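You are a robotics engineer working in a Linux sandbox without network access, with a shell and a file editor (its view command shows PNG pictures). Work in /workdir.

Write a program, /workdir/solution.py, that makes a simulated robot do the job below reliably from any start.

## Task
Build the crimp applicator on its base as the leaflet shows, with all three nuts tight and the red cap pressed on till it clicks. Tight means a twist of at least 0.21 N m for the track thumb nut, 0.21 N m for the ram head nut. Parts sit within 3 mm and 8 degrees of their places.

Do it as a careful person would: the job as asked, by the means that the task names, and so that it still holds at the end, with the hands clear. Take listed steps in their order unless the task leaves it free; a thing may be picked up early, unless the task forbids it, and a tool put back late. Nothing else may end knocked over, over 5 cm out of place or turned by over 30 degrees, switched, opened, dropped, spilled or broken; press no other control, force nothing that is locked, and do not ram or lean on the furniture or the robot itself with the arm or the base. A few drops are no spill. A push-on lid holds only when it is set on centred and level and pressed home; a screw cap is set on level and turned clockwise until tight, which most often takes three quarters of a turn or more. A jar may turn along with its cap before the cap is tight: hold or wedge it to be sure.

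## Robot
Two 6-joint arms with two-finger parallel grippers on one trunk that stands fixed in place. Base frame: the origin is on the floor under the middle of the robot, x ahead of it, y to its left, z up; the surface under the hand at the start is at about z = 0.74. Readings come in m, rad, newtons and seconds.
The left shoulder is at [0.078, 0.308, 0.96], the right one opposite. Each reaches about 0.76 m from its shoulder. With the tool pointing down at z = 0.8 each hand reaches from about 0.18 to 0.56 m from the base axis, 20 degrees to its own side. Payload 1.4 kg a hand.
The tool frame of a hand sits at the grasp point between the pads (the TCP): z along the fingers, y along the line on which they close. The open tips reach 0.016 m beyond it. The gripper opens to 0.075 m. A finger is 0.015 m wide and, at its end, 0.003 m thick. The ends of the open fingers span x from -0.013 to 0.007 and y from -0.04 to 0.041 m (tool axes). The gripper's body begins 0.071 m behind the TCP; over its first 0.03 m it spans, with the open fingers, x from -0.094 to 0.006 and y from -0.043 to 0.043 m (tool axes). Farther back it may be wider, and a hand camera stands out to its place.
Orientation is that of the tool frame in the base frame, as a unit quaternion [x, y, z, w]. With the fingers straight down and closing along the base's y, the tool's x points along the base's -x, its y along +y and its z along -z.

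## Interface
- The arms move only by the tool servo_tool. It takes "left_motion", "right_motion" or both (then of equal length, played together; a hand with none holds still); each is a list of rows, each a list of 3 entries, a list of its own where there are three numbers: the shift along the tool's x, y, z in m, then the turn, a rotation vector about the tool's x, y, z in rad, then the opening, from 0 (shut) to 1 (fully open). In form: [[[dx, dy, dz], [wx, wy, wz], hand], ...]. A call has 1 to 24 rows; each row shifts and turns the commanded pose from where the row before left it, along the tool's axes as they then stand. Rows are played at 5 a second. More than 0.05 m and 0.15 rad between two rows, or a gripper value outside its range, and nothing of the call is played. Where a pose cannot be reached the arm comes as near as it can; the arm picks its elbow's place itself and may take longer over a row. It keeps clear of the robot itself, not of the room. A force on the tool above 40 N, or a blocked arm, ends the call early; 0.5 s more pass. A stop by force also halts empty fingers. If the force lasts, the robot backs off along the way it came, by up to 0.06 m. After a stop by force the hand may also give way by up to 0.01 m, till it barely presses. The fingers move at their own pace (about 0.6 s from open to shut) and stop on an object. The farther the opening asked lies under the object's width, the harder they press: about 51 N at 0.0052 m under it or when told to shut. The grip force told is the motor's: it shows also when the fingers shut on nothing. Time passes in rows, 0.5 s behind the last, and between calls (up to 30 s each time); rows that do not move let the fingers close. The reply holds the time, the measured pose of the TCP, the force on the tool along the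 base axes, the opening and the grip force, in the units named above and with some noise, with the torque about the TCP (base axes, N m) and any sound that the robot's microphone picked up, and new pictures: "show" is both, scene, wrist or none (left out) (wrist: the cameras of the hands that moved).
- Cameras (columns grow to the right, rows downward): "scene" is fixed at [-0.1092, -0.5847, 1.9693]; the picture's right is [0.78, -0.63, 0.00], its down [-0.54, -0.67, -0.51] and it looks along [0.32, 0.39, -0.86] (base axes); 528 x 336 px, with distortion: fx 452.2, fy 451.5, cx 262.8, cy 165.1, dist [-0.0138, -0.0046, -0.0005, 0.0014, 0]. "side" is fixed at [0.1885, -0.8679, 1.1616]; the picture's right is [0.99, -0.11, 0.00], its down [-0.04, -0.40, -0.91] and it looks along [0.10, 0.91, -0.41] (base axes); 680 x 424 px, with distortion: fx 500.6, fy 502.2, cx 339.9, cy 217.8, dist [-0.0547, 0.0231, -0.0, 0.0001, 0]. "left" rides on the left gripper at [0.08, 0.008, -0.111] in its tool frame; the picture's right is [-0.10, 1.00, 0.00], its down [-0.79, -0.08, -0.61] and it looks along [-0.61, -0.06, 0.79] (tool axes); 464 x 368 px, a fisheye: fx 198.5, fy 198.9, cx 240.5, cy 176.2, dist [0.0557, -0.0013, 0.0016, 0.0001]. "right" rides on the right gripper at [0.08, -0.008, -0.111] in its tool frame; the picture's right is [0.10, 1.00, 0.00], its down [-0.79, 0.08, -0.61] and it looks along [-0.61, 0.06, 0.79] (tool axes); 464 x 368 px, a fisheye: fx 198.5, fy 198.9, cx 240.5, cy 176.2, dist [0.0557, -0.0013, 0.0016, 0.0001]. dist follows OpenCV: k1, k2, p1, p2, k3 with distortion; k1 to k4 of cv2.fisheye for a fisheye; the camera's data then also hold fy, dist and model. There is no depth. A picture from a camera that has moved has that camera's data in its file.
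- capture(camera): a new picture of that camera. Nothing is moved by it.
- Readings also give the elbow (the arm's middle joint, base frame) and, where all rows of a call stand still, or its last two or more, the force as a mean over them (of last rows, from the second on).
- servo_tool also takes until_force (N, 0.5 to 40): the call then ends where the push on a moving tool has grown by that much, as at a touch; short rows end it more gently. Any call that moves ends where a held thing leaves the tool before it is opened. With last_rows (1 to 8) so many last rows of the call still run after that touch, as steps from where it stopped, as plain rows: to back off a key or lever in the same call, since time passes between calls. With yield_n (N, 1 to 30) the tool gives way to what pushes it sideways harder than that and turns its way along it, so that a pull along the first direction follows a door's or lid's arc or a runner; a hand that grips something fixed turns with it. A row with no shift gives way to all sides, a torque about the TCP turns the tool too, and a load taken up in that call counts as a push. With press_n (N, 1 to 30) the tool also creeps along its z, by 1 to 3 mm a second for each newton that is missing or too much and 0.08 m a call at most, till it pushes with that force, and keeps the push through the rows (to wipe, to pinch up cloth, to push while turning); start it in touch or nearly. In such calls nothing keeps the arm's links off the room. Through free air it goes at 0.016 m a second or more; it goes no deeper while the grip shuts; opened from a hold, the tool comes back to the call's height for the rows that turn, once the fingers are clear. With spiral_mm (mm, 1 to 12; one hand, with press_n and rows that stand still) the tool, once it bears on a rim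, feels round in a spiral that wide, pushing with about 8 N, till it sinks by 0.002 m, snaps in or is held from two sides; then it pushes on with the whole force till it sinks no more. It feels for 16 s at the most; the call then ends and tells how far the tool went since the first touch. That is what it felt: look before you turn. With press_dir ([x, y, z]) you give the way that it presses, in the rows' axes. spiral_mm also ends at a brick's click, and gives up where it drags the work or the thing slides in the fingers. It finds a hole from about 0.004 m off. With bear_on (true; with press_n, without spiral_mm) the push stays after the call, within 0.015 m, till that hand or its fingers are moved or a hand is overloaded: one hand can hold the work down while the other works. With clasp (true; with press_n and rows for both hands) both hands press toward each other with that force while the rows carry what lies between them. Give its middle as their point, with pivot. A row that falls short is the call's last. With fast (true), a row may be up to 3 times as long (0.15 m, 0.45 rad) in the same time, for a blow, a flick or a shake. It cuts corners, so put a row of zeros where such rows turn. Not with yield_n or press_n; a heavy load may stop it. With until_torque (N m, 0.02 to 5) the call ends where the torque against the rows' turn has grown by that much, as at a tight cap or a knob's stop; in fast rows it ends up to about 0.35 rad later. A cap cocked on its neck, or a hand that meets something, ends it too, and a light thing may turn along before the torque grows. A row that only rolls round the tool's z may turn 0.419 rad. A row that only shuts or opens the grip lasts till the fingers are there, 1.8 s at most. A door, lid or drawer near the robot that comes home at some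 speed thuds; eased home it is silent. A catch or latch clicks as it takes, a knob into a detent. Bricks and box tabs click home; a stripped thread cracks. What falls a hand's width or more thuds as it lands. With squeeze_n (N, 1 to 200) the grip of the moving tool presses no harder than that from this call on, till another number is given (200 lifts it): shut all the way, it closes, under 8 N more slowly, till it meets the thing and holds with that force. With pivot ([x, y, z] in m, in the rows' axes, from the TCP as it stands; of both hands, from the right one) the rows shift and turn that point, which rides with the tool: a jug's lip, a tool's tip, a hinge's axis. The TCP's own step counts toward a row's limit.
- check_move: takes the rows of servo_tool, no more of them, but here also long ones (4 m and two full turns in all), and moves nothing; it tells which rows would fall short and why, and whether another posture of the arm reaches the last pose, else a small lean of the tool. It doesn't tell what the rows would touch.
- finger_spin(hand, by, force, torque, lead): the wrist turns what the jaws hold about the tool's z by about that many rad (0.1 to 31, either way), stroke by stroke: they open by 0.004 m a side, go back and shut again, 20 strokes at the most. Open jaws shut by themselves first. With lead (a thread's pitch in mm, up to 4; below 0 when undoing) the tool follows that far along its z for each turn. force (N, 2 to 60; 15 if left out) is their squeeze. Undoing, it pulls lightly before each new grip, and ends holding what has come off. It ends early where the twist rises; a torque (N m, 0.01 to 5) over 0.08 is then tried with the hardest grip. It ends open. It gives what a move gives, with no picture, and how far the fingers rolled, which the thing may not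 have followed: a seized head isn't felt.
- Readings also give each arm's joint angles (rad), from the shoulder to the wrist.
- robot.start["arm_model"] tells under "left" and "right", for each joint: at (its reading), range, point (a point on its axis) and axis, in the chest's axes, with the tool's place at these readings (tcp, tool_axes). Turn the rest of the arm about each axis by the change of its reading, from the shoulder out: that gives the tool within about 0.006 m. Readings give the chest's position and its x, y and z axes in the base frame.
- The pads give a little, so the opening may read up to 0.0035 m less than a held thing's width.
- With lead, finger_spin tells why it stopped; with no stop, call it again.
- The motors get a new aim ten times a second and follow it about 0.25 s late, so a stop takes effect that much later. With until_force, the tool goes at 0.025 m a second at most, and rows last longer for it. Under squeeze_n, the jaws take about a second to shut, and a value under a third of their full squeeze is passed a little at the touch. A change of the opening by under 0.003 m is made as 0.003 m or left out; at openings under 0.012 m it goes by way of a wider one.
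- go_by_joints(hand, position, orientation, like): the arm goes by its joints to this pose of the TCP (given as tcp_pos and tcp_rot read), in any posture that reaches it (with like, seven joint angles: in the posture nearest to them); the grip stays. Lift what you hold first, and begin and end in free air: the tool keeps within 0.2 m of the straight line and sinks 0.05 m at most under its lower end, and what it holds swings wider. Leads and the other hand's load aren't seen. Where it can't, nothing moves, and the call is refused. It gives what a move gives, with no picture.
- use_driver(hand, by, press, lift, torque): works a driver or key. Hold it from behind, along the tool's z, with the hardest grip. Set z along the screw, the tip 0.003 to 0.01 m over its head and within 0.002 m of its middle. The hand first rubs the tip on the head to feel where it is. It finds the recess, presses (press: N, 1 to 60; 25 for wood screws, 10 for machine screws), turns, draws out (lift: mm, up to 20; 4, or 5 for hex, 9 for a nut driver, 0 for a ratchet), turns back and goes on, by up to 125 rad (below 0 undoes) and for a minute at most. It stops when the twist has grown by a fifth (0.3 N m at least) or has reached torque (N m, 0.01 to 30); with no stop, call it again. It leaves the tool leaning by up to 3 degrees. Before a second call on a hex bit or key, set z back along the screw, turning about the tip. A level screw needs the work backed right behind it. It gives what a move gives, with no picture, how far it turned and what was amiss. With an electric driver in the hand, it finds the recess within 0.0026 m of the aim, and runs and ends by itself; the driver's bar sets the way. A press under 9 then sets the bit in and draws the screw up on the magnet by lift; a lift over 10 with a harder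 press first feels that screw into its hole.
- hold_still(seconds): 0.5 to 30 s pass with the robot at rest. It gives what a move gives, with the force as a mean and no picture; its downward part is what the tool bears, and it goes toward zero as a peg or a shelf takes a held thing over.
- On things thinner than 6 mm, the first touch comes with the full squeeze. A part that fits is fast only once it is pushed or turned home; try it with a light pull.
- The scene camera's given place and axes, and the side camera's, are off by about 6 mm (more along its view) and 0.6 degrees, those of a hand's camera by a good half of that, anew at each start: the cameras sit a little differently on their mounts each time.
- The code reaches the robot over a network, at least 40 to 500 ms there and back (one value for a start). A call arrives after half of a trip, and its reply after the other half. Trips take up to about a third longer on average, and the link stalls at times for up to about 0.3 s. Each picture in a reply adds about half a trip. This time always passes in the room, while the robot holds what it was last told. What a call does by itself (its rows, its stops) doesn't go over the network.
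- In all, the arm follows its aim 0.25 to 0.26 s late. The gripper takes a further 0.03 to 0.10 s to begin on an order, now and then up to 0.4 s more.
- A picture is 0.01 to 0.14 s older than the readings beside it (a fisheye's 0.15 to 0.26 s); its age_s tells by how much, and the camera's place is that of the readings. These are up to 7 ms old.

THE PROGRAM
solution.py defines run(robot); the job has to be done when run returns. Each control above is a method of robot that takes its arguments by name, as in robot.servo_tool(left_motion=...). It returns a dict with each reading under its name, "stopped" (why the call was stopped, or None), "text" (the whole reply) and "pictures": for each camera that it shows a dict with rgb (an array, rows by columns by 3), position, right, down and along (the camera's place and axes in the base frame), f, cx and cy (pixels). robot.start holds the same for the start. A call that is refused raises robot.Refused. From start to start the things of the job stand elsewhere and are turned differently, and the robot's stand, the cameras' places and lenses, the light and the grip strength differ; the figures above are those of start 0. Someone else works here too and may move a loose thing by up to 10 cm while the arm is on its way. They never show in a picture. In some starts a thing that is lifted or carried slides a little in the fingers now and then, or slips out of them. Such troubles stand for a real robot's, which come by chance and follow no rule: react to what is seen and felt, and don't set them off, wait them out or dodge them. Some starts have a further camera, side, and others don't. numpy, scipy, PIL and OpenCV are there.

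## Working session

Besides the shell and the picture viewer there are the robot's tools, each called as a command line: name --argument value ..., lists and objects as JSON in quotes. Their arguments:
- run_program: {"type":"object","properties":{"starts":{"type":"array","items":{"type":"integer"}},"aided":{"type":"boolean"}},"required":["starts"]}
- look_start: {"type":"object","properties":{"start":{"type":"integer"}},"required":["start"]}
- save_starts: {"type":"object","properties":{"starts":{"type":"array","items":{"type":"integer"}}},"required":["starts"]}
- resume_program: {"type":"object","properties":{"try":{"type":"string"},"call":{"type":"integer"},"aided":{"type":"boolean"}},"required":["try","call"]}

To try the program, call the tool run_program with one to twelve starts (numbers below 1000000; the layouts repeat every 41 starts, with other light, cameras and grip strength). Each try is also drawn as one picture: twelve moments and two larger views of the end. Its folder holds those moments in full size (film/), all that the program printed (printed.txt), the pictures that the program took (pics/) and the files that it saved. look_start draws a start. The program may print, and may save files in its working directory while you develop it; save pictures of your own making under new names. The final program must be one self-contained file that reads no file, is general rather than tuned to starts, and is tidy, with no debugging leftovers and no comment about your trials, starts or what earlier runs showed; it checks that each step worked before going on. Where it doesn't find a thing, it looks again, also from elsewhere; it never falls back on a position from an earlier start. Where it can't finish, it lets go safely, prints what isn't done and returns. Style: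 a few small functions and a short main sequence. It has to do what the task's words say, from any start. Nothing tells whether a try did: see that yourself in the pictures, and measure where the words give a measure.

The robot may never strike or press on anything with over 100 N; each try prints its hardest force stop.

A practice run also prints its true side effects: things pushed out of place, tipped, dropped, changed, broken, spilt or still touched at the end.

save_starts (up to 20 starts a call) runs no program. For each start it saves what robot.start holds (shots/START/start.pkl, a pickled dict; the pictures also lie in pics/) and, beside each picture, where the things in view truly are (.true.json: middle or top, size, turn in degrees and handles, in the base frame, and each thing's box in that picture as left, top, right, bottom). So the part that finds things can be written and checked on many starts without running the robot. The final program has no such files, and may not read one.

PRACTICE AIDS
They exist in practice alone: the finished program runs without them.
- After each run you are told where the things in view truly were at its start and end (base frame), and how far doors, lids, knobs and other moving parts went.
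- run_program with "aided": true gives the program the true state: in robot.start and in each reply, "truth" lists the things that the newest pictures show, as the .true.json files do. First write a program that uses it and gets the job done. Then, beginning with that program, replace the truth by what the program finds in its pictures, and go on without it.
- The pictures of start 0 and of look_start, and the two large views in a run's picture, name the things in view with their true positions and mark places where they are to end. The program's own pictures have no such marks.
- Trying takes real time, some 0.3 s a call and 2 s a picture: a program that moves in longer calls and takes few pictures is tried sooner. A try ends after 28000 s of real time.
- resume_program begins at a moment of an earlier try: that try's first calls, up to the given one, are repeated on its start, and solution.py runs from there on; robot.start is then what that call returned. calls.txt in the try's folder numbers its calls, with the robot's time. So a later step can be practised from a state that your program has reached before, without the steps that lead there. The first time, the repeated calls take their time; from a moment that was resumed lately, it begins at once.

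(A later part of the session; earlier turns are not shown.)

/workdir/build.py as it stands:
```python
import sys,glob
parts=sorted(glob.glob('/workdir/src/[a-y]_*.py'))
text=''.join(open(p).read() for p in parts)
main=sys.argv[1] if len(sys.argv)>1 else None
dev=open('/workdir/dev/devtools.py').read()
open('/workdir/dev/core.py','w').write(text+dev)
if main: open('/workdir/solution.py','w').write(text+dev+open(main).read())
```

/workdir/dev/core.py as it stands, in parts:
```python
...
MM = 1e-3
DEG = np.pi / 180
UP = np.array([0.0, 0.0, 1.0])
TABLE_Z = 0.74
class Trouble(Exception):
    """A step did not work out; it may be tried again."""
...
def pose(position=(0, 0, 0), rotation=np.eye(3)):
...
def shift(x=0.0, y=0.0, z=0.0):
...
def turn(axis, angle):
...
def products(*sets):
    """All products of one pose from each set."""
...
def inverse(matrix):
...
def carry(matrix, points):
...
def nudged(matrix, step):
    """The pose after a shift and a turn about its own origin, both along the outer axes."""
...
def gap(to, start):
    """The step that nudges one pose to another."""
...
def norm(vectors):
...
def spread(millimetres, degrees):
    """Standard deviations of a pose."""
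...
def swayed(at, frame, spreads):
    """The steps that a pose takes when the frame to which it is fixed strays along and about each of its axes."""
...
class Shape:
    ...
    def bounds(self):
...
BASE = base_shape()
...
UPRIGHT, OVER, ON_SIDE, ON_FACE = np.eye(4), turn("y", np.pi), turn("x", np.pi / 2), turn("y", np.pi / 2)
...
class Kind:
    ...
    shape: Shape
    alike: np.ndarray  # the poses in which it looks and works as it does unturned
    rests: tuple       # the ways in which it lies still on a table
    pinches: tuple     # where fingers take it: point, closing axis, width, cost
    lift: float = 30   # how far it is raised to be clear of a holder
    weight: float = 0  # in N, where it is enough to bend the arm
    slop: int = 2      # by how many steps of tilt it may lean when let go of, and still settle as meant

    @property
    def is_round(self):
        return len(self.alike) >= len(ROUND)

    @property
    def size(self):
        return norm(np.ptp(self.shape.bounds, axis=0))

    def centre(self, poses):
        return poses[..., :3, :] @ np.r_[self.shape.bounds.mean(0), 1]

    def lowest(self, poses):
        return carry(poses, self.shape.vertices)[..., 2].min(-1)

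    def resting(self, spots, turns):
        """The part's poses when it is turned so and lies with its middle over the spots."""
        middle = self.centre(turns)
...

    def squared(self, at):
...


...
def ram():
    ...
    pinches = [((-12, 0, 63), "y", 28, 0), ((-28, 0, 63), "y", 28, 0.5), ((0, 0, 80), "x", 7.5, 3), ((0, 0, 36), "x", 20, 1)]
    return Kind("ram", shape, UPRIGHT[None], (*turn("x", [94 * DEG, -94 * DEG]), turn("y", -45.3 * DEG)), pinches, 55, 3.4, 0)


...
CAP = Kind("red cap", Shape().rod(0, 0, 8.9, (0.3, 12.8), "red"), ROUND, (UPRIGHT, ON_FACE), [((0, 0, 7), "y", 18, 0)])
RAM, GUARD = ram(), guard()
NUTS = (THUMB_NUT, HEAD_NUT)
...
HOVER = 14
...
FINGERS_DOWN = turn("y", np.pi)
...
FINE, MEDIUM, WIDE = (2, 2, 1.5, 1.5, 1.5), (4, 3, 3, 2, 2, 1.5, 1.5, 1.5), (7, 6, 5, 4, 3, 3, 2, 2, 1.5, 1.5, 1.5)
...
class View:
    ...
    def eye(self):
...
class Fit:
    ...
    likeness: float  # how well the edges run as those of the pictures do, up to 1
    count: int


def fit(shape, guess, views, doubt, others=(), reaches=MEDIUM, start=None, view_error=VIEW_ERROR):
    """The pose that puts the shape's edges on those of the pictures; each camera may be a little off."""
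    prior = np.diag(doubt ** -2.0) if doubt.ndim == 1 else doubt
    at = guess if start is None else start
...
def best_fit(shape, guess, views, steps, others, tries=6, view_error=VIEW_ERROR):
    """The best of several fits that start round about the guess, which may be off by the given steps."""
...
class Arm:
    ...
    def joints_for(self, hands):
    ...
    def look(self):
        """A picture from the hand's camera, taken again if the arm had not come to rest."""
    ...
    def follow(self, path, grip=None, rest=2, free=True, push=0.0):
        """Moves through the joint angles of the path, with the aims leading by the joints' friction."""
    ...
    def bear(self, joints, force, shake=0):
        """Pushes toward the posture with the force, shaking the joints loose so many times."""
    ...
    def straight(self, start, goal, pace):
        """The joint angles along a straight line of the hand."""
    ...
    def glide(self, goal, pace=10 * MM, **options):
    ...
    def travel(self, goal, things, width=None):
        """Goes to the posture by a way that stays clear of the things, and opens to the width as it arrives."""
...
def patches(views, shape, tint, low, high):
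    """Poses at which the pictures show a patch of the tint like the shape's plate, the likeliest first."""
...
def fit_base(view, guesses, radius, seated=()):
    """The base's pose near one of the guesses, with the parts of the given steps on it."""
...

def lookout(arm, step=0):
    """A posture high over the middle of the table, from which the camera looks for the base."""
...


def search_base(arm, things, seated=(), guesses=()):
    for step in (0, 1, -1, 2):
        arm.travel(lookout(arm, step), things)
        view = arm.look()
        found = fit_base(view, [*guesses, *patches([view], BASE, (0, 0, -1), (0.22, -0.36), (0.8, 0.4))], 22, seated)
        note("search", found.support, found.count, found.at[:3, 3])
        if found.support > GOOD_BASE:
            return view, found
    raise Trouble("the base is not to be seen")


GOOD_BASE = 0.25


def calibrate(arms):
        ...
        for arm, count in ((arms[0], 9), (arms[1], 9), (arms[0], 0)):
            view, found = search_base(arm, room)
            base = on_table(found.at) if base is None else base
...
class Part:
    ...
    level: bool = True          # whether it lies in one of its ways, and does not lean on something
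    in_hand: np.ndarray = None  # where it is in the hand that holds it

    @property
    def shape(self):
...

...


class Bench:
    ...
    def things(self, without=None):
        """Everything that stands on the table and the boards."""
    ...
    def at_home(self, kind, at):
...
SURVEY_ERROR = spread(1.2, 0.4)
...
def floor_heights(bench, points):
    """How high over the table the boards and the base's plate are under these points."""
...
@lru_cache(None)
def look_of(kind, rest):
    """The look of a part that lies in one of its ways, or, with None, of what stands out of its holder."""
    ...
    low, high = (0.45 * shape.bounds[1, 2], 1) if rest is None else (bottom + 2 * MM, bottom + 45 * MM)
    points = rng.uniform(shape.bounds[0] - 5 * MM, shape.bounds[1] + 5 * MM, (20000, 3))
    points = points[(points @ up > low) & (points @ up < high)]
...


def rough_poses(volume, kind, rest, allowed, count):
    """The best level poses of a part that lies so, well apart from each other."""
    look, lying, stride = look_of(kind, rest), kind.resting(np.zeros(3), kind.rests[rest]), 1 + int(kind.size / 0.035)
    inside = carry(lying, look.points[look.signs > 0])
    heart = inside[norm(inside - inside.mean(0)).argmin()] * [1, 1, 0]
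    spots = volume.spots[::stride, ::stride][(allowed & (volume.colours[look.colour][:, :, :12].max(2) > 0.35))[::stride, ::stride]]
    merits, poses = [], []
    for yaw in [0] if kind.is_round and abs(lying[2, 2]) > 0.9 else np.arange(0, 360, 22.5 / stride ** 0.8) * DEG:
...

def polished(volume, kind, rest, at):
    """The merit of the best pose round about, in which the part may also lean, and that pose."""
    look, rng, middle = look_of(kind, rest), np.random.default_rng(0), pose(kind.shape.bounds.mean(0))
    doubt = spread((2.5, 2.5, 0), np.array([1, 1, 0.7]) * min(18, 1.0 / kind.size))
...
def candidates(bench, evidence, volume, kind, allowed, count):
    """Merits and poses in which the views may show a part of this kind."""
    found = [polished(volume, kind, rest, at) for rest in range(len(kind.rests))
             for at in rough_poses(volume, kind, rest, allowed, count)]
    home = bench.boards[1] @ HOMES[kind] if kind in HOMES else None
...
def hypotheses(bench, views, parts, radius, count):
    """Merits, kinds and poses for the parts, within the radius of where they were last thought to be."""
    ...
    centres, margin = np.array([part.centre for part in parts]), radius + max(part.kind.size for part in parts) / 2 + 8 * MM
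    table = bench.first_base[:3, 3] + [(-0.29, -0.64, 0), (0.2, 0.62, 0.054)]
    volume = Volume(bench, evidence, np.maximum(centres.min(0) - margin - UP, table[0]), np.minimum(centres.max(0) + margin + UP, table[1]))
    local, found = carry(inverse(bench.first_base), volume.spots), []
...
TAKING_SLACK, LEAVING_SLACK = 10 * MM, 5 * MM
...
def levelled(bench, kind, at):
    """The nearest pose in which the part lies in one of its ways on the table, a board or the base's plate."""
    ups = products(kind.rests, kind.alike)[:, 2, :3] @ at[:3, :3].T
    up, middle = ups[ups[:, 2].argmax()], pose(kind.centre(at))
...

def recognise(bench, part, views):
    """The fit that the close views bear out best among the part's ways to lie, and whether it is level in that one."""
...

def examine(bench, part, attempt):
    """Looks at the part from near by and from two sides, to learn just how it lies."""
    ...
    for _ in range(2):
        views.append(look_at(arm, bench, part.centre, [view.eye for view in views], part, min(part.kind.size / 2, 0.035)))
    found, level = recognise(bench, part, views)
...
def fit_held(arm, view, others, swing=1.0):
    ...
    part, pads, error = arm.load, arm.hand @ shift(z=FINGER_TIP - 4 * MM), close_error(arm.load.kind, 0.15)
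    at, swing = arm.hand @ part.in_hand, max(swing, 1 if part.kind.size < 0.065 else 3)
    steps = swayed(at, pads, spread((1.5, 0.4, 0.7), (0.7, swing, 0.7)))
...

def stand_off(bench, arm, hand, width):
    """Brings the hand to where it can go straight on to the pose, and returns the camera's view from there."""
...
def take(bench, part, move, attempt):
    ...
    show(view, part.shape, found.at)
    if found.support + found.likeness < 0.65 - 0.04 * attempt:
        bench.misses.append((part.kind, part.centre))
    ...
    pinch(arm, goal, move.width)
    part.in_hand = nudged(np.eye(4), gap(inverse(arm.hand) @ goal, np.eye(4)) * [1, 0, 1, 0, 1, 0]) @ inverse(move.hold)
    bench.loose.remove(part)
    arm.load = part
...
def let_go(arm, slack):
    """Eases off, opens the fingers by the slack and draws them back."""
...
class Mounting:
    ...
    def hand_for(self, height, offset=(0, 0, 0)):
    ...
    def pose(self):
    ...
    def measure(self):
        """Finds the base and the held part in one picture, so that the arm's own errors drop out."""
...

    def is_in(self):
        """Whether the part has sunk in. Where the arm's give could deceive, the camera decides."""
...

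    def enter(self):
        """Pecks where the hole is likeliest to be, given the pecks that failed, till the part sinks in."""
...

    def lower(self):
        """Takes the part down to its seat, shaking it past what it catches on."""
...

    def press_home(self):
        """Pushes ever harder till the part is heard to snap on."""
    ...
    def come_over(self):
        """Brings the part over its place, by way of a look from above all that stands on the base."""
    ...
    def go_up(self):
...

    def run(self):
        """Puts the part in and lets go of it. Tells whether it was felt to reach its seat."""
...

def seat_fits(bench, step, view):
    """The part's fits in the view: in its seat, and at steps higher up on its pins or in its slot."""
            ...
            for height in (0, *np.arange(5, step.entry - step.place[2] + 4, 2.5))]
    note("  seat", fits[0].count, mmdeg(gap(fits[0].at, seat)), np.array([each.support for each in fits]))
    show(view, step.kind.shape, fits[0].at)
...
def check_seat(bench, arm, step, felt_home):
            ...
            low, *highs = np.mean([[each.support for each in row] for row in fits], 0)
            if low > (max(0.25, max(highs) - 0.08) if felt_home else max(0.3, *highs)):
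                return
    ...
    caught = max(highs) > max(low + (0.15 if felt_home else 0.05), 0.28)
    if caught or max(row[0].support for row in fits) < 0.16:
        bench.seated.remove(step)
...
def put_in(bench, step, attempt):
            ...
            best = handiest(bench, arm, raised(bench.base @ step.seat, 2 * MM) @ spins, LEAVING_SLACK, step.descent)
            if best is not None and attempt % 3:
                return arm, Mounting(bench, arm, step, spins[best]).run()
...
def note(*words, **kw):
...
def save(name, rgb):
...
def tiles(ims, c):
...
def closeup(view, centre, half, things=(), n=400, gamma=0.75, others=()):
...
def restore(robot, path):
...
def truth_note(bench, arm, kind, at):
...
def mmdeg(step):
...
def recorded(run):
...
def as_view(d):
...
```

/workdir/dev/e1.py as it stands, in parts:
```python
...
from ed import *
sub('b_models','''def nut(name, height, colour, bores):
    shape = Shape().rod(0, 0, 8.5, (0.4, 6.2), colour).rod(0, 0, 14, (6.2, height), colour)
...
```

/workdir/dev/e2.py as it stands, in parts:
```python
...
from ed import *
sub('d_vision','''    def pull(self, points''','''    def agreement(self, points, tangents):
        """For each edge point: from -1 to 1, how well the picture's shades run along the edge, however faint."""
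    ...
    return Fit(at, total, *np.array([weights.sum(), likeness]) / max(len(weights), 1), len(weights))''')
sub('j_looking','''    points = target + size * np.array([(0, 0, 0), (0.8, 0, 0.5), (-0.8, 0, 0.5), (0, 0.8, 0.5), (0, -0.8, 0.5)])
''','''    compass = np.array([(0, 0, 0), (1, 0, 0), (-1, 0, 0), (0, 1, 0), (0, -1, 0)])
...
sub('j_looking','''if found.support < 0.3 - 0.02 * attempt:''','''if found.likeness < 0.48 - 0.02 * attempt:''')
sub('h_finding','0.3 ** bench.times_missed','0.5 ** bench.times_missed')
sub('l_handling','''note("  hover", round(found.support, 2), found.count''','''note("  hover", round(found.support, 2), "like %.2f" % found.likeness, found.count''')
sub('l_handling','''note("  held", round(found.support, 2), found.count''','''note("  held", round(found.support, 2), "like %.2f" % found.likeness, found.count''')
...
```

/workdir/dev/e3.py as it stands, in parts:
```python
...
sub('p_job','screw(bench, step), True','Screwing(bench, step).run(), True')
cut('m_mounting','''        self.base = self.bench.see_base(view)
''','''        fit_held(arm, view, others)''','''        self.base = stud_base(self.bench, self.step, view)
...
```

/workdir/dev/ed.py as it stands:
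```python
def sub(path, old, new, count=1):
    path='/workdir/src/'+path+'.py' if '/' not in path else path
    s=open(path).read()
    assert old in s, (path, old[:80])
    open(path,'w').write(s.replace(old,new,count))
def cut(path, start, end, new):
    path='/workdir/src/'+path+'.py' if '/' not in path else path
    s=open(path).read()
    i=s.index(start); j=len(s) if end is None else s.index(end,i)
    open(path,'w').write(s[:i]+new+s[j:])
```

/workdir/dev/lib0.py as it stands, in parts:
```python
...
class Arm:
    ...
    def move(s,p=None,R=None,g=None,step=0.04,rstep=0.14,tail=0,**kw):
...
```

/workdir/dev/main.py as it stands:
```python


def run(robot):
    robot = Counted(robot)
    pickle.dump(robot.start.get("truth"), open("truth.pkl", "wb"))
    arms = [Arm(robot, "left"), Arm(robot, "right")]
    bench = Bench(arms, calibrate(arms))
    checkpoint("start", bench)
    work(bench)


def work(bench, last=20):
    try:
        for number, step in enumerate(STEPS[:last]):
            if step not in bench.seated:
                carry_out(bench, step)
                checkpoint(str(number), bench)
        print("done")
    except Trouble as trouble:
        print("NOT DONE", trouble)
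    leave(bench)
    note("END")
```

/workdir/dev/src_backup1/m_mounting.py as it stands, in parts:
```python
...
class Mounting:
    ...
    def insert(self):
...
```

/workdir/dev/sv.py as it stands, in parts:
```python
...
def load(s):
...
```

```bash
cd /workdir && cat > dev/e4.py <<'E'
import sys; sys.path.insert(0,'/workdir/dev')
from ed import *
# models
sub('b_models','turn("x", [94 * DEG, -94 * DEG])','turn("x", [86 * DEG, -86 * DEG])')
sub('b_models','''    def centre(self, poses):''','''    @property
    def is_tall(self):
        return self.shape.bounds[1, 2] > 50 * MM

    @property
    def ways(self):
        """The ways in which it may be found; a tall part can have been stood on its narrow end."""
        return (*self.rests, UPRIGHT) if self.is_tall and self is not RAM else self.rests

    def centre(self, poses):''')
sub('d_vision','''    count: int
''','''    count: int

    @property
    def merit(self):
        return self.support + self.likeness
''')
# finding
cut('h_finding','''def look_of(kind, rest):''','''    points = rng.uniform(shape.bounds[0] - 5''','''def look_of(kind, way):
    """The look of a part that lies in one of its ways, or, with None, of what stands out of its holder."""
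    shape, rng = kind.shape, np.random.default_rng(0)
    up = (UPRIGHT if way is None else kind.ways[way])[2, :3]
    bottom, sky = (shape.vertices @ up).min(), shape.bounds.mean(0) + up
    standing = way is None or way == len(kind.rests)
    low, high = (0.45 * shape.bounds[1, 2], 1) if standing else (bottom + 2 * MM, bottom + 45 * MM)
''')
sub('h_finding','''def rough_poses(volume, kind, rest, allowed, count):''','''def rough_poses(volume, kind, way, allowed, count):''')
sub('h_finding','''look_of(kind, rest), kind.resting(np.zeros(3), kind.rests[rest]), 1 + int(kind.size / 0.035)''','''look_of(kind, way), kind.resting(np.zeros(3), kind.ways[way]), 1 + int(kind.size / 0.035)''')
sub('h_finding','''    heart = inside[norm(inside - inside.mean(0)).argmin()] * [1, 1, 0]
    spots = volume.spots[::stride, ::stride][(allowed & (volume.colours[look.colour][:, :, :12].max(2) > 0.35))[::stride, ::stride]]
''','''    heart, layers = inside[norm(inside - inside.mean(0)).argmin()] * [1, 1, 0], slice(12) if way < len(kind.rests) else slice(15, None)
    stride = stride if way < len(kind.rests) else 1
    spots = volume.spots[::stride, ::stride][(allowed & (volume.colours[look.colour][:, :, layers].max(2) > 0.35))[::stride, ::stride]]
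''')
sub('h_finding','def polished(volume, kind, rest, at):','def polished(volume, kind, way, at):')
sub('h_finding','look, rng, middle = look_of(kind, rest)','look, rng, middle = look_of(kind, way)')
sub('h_finding','''[polished(volume, kind, rest, at) for rest in range(len(kind.rests))
             for at in rough_poses(volume, kind, rest, allowed, count)]''','''[polished(volume, kind, way, at) for way in range(len(kind.ways))
             for at in rough_poses(volume, kind, way, allowed, count)]''')
sub('h_finding','''    table = bench.first_base[:3, 3] + [(-0.29, -0.64, 0), (0.2, 0.62, 0.054)]
''','''    height = 0.084 if any(part.kind.ways != part.kind.rests for part in parts) else 0.054
    table = bench.first_base[:3, 3] + [(-0.29, -0.64, 0), (0.2, 0.62, height)]
''')
sub('h_finding','any(part.kind.ways != part.kind.rests for part in parts)','any(len(part.kind.ways) > len(part.kind.rests) for part in parts)')
sub('j_looking','products(kind.rests, kind.alike)[:, 2, :3]','products(kind.ways, kind.alike)[:, 2, :3]')
cut('j_looking','def recognise(','def examine(','''def readings(bench, part, views, guess, merit):
    """Fits of the part that start from the guess, level and leaning: their worth, merit, fit and whether it is level."""
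    kind = part.kind
    if bench.at_home(kind, guess):
        starts = [(guess, spread((2, 2, 0.5), 1.5), True)]
    else:
        starts = [(levelled(bench, kind, guess), spread((3, 3, 0.5), (0.4, 0.4, 8)), True), (guess, spread(3, 8), False)]
    for at, doubt, level in starts:
        found = fit(kind.shape, at, views, doubt, bench.things(part), WIDE, view_error=SURVEY_ERROR)
        points = carry(found.at, kind.shape.filling)
        sunk = np.mean(points[:, 2] < TABLE_Z + floor_heights(bench, points) - 2.5 * MM) > 0.06
        likelihood = 0.6 if sunk else 1 if level else 0.87
        yield likelihood * found.merit * found.count / (found.count + 10) + 0.4 * merit, merit, found, level


def recognise(bench, part, views):
    """The fit that the close views bear out best among the part's ways to lie, and whether it is level in that one."""
    kind, rng, choices = part.kind, np.random.default_rng(0), []
    for merit, _, guess in hypotheses(bench, views, [part], max(20 * MM, kind.size / 3), 2)[:5] + [(0.8 * part.merit, kind, part.at)]:
        choices += readings(bench, part, views, guess, merit)
    for _ in range(10):
        _, merit, found, level = max(choices, key=lambda choice: choice[0])
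        if found.likeness < 0.7 and not bench.at_home(kind, found.at):
            middle, step = pose(kind.centre(found.at)), rng.normal(size=6) * spread(2, min(12, 0.8 / kind.size))
            choices += readings(bench, part, views, nudged(middle, step) @ inverse(middle) @ found.at, merit)
    note("  choices", len(choices), [(round(float(c[0]), 2), round(float(c[2].support), 2), round(float(c[2].likeness), 2), "L" if c[3] else "f", int(np.arccos(np.clip(c[2].at[2, 2], -1, 1)) / DEG)) for c in sorted(choices, key=lambda c: -c[0])[:4]])
    return max(choices, key=lambda choice: choice[0])[2:]


''')
sub('j_looking','min(part.kind.size / 2, 0.035)','min(part.kind.size / 2, 0.045)')
# held parts
sub('g_bench','''    in_hand: np.ndarray = None  # where it is in the hand that holds it
''','''    in_hand: np.ndarray = None  # where it is in the hand that holds it
    as_taken: np.ndarray = None  # where it was in that hand before it was lifted
''')
cut('l_handling','''    at, swing = arm.hand @ part.in_hand''','''def stand_off''','''    swing = max(swing, 1 if part.kind.size < 0.065 else 3)

    def fit_near(in_hand, millimetres, degrees, tries):
        at = arm.hand @ in_hand
        return best_fit(part.shape, at, [view], swayed(at, pads, spread(millimetres, degrees)), others, tries, error)

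    found = fit_near(part.as_taken, (1.5, 0.4, 0.7), (0.7, swing, 0.7), 3)
    if np.abs(gap(part.in_hand, part.as_taken) / spread(1, 2)).max() > 1:
        last = fit_near(part.in_hand, (1.5, 0.4, 0.7), (0.7, swing, 0.7), 3)
        found = last if last.merit > 1.05 * found.merit else found
    if found.support < 0.42:
        slid = fit_near(part.in_hand, (4, 0.5, 3), (1, 7, 1.5), 16)
        note("  slid?", "%.2f/%.2f %.2f/%.2f" % (found.support, found.likeness, slid.support, slid.likeness), mmdeg(gap(inverse(arm.hand) @ slid.at, part.in_hand)))
        found = slid if slid.merit > max(1.2 * found.merit + 0.05, 0.9) else found
    note("  held", round(found.support, 2), "like %.2f" % found.likeness, found.count, mmdeg(gap(inverse(arm.hand) @ found.at, part.in_hand)))
    if found.merit > 0.65:
        part.in_hand = inverse(arm.hand) @ found.at


''')
sub('l_handling','''    part.in_hand = nudged(np.eye(4), gap(inverse(arm.hand) @ goal, np.eye(4)) * [1, 0, 1, 0, 1, 0]) @ inverse(move.hold)
''','''    slip = gap(inverse(arm.hand) @ goal, np.eye(4)) * [1, 0, 1, 0, 1, 0]
    part.in_hand = part.as_taken = nudged(np.eye(4), slip) @ inverse(move.hold)
''')
sub('l_handling','found.support + found.likeness < 0.65','found.merit < 0.65')
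sub('g_bench','where it was in that hand before it was lifted','where it was taken to be when the fingers shut')
# mounting
cut('m_mounting','''    def is_in(self):''','''    def enter(self):''','''    @property
    def depth(self):
        return self.step.entry - self.height

    def seen_depth(self):
        """How far the part is in by the camera, which the arm's give does not deceive."""
        base = self.base
        self.measure()
        depth, self.base = self.depth, base
        note("  depth by camera %.1f" % depth)
        return depth

    def is_in(self):
        return self.depth >= 6.5 or (self.depth > 2 and self.seen_depth() > 2.8)

''')
cut('m_mounting','''    def lower(self):''','''    def press_home(self):''','''    def sink(self, height, offset, force=4.0, shake=0):
        path = self.arm.straight(self.hand_for(self.height, offset), self.hand_for(max(height, self.step.place[2]), offset), 4 * MM)
        if not shake:
            self.arm.follow(path, free=False, rest=0)
        self.arm.bear(path[-1], -force * UP, shake)
        note("  lower", self.offset / (MM, MM, DEG), "h %.1f" % (self.height - self.step.place[2]), "F", self.arm.force)

    def lower(self):
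        """Takes the part down its pins or slot, shaking it past what it catches on. Tells if it got well in."""
        entry, seat, offset = self.step.entry, self.step.place[2], self.offset
        for shake in (0, 1):
            if self.depth < 9:
                self.sink(entry - 12, offset, shake=shake)
        if self.depth < 9 and self.seen_depth() < 5.5:
            return False
        if not self.is_home:
            self.sink(seat, offset)
        for shake, share in ((1, 0), (2, -0.5)):
            if not self.is_home:
                height = self.height
                self.arm.glide(self.hand_for(min(height + 4, entry - 6), share * offset), free=False, rest=0)
                self.sink(height - 6 * shake, share * offset, 4.0 + 2 * shake, shake)
                if not self.is_home and self.height < height - 4:
                    self.sink(seat, share * offset)
        return True

''')
sub('m_mounting','''    def seen_depth(self):''','''    @property
    def is_home(self):
        return self.height < self.step.place[2] + 2.5

    def seen_depth(self):''')
cut('m_mounting','''    def run(self):''','''def seat_fits''','''    def go_in(self, last_try):
        """Puts the part in from over its place. Tells whether it can be let go of."""
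        self.measure()
        if not self.enter():
            return False
        if self.part.kind is CAP:
            self.press_home()
        if self.part.kind in (CAP, *NUTS):
            return True
        if not self.lower():
            return False
        whole = self.step.entry - self.step.place[2]
        return self.is_home or self.seen_depth() > (min(8, whole - 3) if last_try else whole - 3)

    def run(self):
        """Puts the part in and lets go of it. Tells whether it was felt to reach its seat."""
        self.arm.heard = ""
        self.come_over()
        try:
            for attempt in range(3):
                if attempt:
                    self.go_up()
                    self.arm.glide(self.hand_for(self.step.entry + HOVER), pace=5 * MM)
                if self.go_in(attempt == 2):
                    break
            else:
                raise Trouble(f"the {self.part.kind.name} does not go in")
        except Trouble:
            self.go_up()
            raise
        felt_home = self.is_home
        self.bench.seated.append(self.step)
        self.bench.turns = 0.0
        let_go(self.arm, LEAVING_SLACK)
        return felt_home


''')
sub('m_mounting','np.array([each.support for each in fits]))','"like %.2f" % fits[0].likeness, np.array([each.support for each in fits]))')
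sub('m_mounting','''    if caught or max(row[0].support for row in fits) < 0.16:''','''    if caught or max(row[0].likeness for row in fits) < (0.25 if felt_home else 0.4):''')
sub('m_mounting','''            if low > (max(0.25, max(highs) - 0.08) if felt_home else max(0.3, *highs)):''','''            if low > (max(0.25, max(highs) - 0.08) if felt_home else max(0.3, *highs)) and fits[-1][0].likeness > 0.35:''')
sub('p_job','if best is not None and attempt % 3:','if best is not None and (attempt % 2 == 0 or step.kind.is_tall or bench.stale):')
# base search
cut('f_calibrate','def lookout(arm, step=0):','GOOD_BASE = 0.25','''def search_base(arm, things, seated=(), guesses=()):
    """Looks for the base from high over the middle of the table. Returns the view and the fit."""
    for x, pitch, yaw in ((0.38, -24, 0), (0.42, -37, 0), (0.41, -24, 0.3), (0.35, -22, -0.3), (0.44, -34, 0.6)):
        hand = shift(x, -0.07 * arm.sign, 0.95) @ turn("z", yaw * arm.sign) @ turn("y", pitch * DEG) @ FINGERS_DOWN
        arm.travel(arm.joints_for(hand), things)
        view = arm.look()
        found = fit_base(view, [*guesses, *patches([view], BASE, (0, 0, -1), (0.22, -0.36), (0.8, 0.4))], 22, seated)
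        note("search", found.support, found.likeness, found.count, found.at[:3, 3])
        if found.support > GOOD_BASE:
            return view, found
    raise Trouble("the base is not to be seen")


''')
sub('f_calibrate','view, found = search_base(arm, room)','view, found = search_base(arm, room, guesses=[] if base is None else [base])')
E
python dev/e4.py && python build.py dev/main.py && cat > dev/t36.py <<'E'
import sys; sys.path.insert(0,'/workdir/dev')
from core import *
import core
class Rb: 
    start=pickle.load(open('/workdir/shots/37/start.pkl','rb')); Refused=Exception
run='039_start17'
R=recorded(run)
bench=restore(Rb,f'runs/{run}/cp_12.pkl')
c=bench.arms[0].robot.calls
part=[p for p in bench.loose if p.kind is RAM][0]
# close pairs: consecutive views by one arm whose eyes are near the true ram
ims=[]
prev=None
for i,d in enumerate(R):
    t=[x for x in d['truth'] or [] if 'ram' in x['name']]
    if d['call']>c and d['call']<990 and t and not d['load'] and d['width']>0.07 and norm(d['at'][:3,3]-t[0]['centre'])<0.16 and d['hand'][2,3]<0.87:
        if prev is not None and i==prev+1:
            views=[as_view(R[prev]),as_view(d)]
            bench.arms[0].truth=d['truth']
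            # start from a mirrored guess
            tc=np.array(t[0]['centre'])
            p=Part(RAM,RAM.resting(np.r_[tc[:2]+(0.022,-0.035),TABLE_Z],turn('z',1.0)@RAM.rests[0]),0.5); bench.loose=[x for x in bench.loose if x.kind is not RAM]+[p]
            t0=time.time()
            f,level=recognise(bench,p,views)
            print(d['call'],'%.2f %.2f'%(f.support,f.likeness),level,truth_note(bench,bench.arms[0],RAM,f.at),'%.1fs'%(time.time()-t0))
            ims+=[closeup(v,RAM.centre(f.at),.075,[(RAM.shape,f.at)],240) for v in views]
            prev=None
        else: prev=i
save('v/a.png',tiles(ims,6))
E
OMP_NUM_THREADS=1 python dev/t36.py
```

```text
   4   choices 30 [(1.29, 0.5, 0.68, 'L', 86), (1.16, 0.42, 0.63, 'L', 86), (1.14, 0.51, 0.67, 'f', 85), (1.13, 0.5, 0.67, 'f', 86)]
867 0.50 0.68 True TRUTH d [-11.1   3.4  -0.2] tilt 86/86 2.8s
   7   choices 32 [(1.28, 0.48, 0.67, 'L', 85), (1.28, 0.47, 0.67, 'L', 85), (1.2, 0.41, 0.65, 'L', 86), (1.11, 0.47, 0.65, 'f', 86)]
906 0.48 0.67 True TRUTH d [-10.1   4.    0.2] tilt 86/86 2.5s
```

View /workdir/v/a.png

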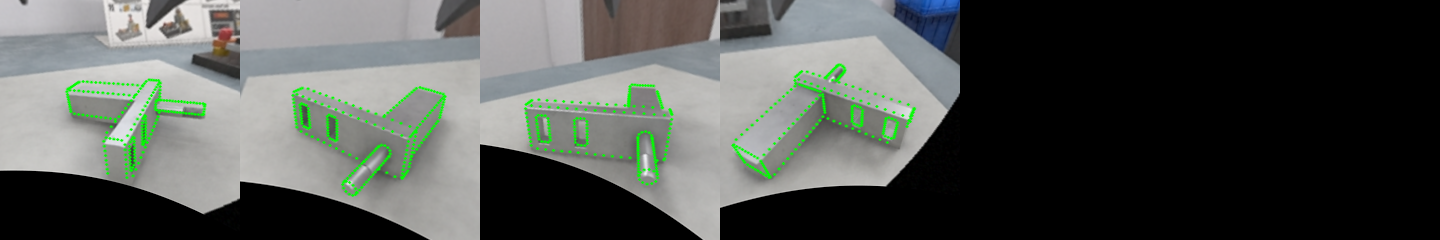

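```bash
cd /workdir && ls && wc -l src/*.py solution.py && cat dev/main.py && ls runs | tail -8
```

```text
build.py
dev
pics
runs
shots
solution.py
src
start0
up.py
v
   263 src/a_geometry.py
   216 src/b_models.py
    98 src/c_hand.py
   197 src/d_vision.py
   249 src/e_arm.py
   175 src/f_calibrate.py
    88 src/g_bench.py
   225 src/h_finding.py
   224 src/i_planning.py
   159 src/j_looking.py
   137 src/l_handling.py
   222 src/m_mounting.py
    97 src/n_screwing.py
    79 src/p_job.py
  2597 solution.py
  5026 total


def run(robot):
    robot = Counted(robot)
    pickle.dump(robot.start.get("truth"), open("truth.pkl", "wb"))
    arms = [Arm(robot, "left"), Arm(robot, "right")]
    bench = Bench(arms, calibrate(arms))
    checkpoint("start", bench)
    work(bench)


def work(bench, last=20):
    try:
        for number, step in enumerate(STEPS[:last]):
            if step not in bench.seated:
                carry_out(bench, step)
                checkpoint(str(number), bench)
        print("done")
    except Trouble as trouble:
        print("NOT DONE", trouble)
    leave(bench)
    note("END")
036_start30
036_start4
037_start30
037_start37
038_start37
038_start4
039_start10
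039_start17
```

run_program --starts '[10,17]' --aided true

```text
start 10: the program ran to its end; ended at 845 s after 385 calls; force stops 0; side effects: none; picture: runs/040_start10/film.png
truly, at the start (base frame, m): applicator base middle [0.585, 0.07, 0.778], turned -90.0 degrees; track spacer middle [0.435, 0.31, 0.756], turned -90.0 degrees; drag washer middle [0.495, 0.31, 0.752], turned -90.0 degrees; track spacer middle [0.377, 0.442, 0.75], turned 96.0 degrees; drag washer middle [0.496, 0.216, 0.75], turned 10.0 degrees; feed track middle [0.421, 0.385, 0.753], turned -173.0 degrees; strip guide middle [0.51, 0.405, 0.752], turned -90.0 degrees; pivot bush middle [0.627, 0.31, 0.754], turned -90.0 degrees; feed lever middle [0.57, 0.406, 0.753], turned -90.0 degrees; applicator ram middle [0.586, -0.125, 0.8], turned -90.0 degrees; wire anvil middle [0.483, -0.135, 0.761], turned 150.0 degrees; wire crimper middle [0.627, -0.215, 0.779], turned -90.0 degrees; insulation anvil middle [0.381, -0.308, 0.753], turned -157.0 degrees; insulation crimper middle [0.627, -0.285, 0.779], turned -90.0 degrees; wire dial middle [0.412, -0.102, 0.753], turned 12.0 degrees; insulation dial middle [0.413, -0.191, 0.753], turned 101.0 degrees
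truly, at the end (base frame, m): applicator base middle [0.585, 0.07, 0.778], turned -90.0 degrees; track spacer middle [0.569, 0.15, 0.766], turned 90.0 degrees; drag washer middle [0.495, 0.31, 0.752], turned -90.0 degrees; track spacer middle [0.57, 0.09, 0.766], turned 108.0 degrees; drag washer middle [0.496, 0.216, 0.75], turned 10.0 degrees; feed track middle [0.421, 0.385, 0.753], turned -173.0 degrees; strip guide middle [0.51, 0.405, 0.752], turned -90.0 degrees; pivot bush middle [0.621, 0.14, 0.764], turned -110.0 degrees; feed lever middle [0.621, 0.113, 0.775], turned -91.0 degrees; applicator ram middle [0.586, -0.125, 0.8], turned -90.0 degrees; wire anvil middle [0.582, 0.02, 0.773], turned 91.0 degrees; wire crimper middle [0.627, -0.215, 0.779], turned -90.0 degrees; insulation anvil middle [0.56, 0.02, 0.773], turned -90.0 degrees; insulation crimper middle [0.627, -0.285, 0.779], turned -90.0 degrees; wire dial middle [0.412, -0.102, 0.753], turned 12.0 degrees; insulation dial middle [0.413, -0.191, 0.753], turned 101.0 degrees
track spacer: the track spacer is not where it was
red cap: no grasp takes the red cap to its place
red cap: no grasp takes the red cap to its place
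red cap: no grasp takes the red cap to its place
red cap: no grasp takes the red cap to its place
red cap: no grasp takes the red cap to its place
red cap: no grasp takes the red cap to its place
red cap: no grasp takes the red cap to its place
red cap: no grasp takes the red cap to its place
NOT DONE gave up on the red cap

start 17: the program ran to its end; ended at 2469 s after 1098 calls; force stops 0; side effects: none; picture: runs/040_start17/film.png
truly, at the start (base frame, m): applicator base middle [0.485, -0.08, 0.778], turned -90.0 degrees; track spacer middle [0.289, 0.21, 0.748], turned -82.0 degrees; drag washer middle [0.409, 0.17, 0.752], turned -75.0 degrees; track spacer middle [0.35, 0.135, 0.756], turned -36.0 degrees; drag washer middle [0.29, 0.103, 0.748], turned -161.0 degrees; feed track middle [0.341, 0.26, 0.753], turned -90.0 degrees; strip guide middle [0.411, 0.26, 0.752], turned -90.0 degrees; pivot bush middle [0.527, 0.164, 0.754], turned -90.0 degrees; feed lever middle [0.491, 0.276, 0.753], turned 35.0 degrees; applicator ram middle [0.443, -0.205, 0.757], turned -111.0 degrees; wire anvil middle [0.419, -0.354, 0.761], turned 154.0 degrees; wire crimper middle [0.527, -0.365, 0.779], turned -90.0 degrees; insulation anvil middle [0.363, -0.416, 0.761], turned -72.0 degrees; insulation crimper middle [0.527, -0.435, 0.779], turned -90.0 degrees; wire dial middle [0.321, -0.348, 0.753], turned 136.0 degrees; insulation dial middle [0.439, -0.298, 0.753], turned 161.0 degrees
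truly, at the end (base frame, m): applicator base middle [0.485, -0.08, 0.778], turned -90.0 degrees; track spacer middle [0.47, 0.0, 0.766], turned 148.0 degrees; drag washer middle [0.47, 0.0, 0.794], turned -110.0 degrees; track spacer middle [0.47, -0.06, 0.766], turned -54.0 degrees; drag washer middle [0.47, -0.059, 0.794], turned 51.0 degrees; feed track middle [0.469, -0.04, 0.779], turned -90.0 degrees; strip guide middle [0.47, -0.03, 0.786], turned -90.0 degrees; pivot bush middle [0.52, -0.01, 0.764], turned 98.0 degrees; feed lever middle [0.521, -0.036, 0.775], turned -90.0 degrees; applicator ram middle [0.489, -0.13, 0.824], turned -90.0 degrees; wire anvil middle [0.482, -0.13, 0.773], turned 90.0 degrees; wire crimper middle [0.481, -0.13, 0.826], turned 90.0 degrees; insulation anvil middle [0.46, -0.13, 0.773], turned 89.0 degrees; insulation crimper middle [0.459, -0.13, 0.826], turned -90.0 degrees; wire dial middle [0.515, -0.13, 0.847], turned 65.0 degrees; insulation dial middle [0.515, -0.13, 0.857], turned 139.0 degrees
insulation anvil: the insulation anvil is not where it was
ram: the ram is not where it was
head nut: the head nut is not under the hand
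head nut: the head nut is not where it was
head nut: the head nut is not where it was
head nut: the head nut is not where it was
head nut: the head nut does not go in
head nut: the head nut does not go in
head nut: the head nut does not go in
head nut: the head nut is not where it was
NOT DONE gave up on the head nut
```

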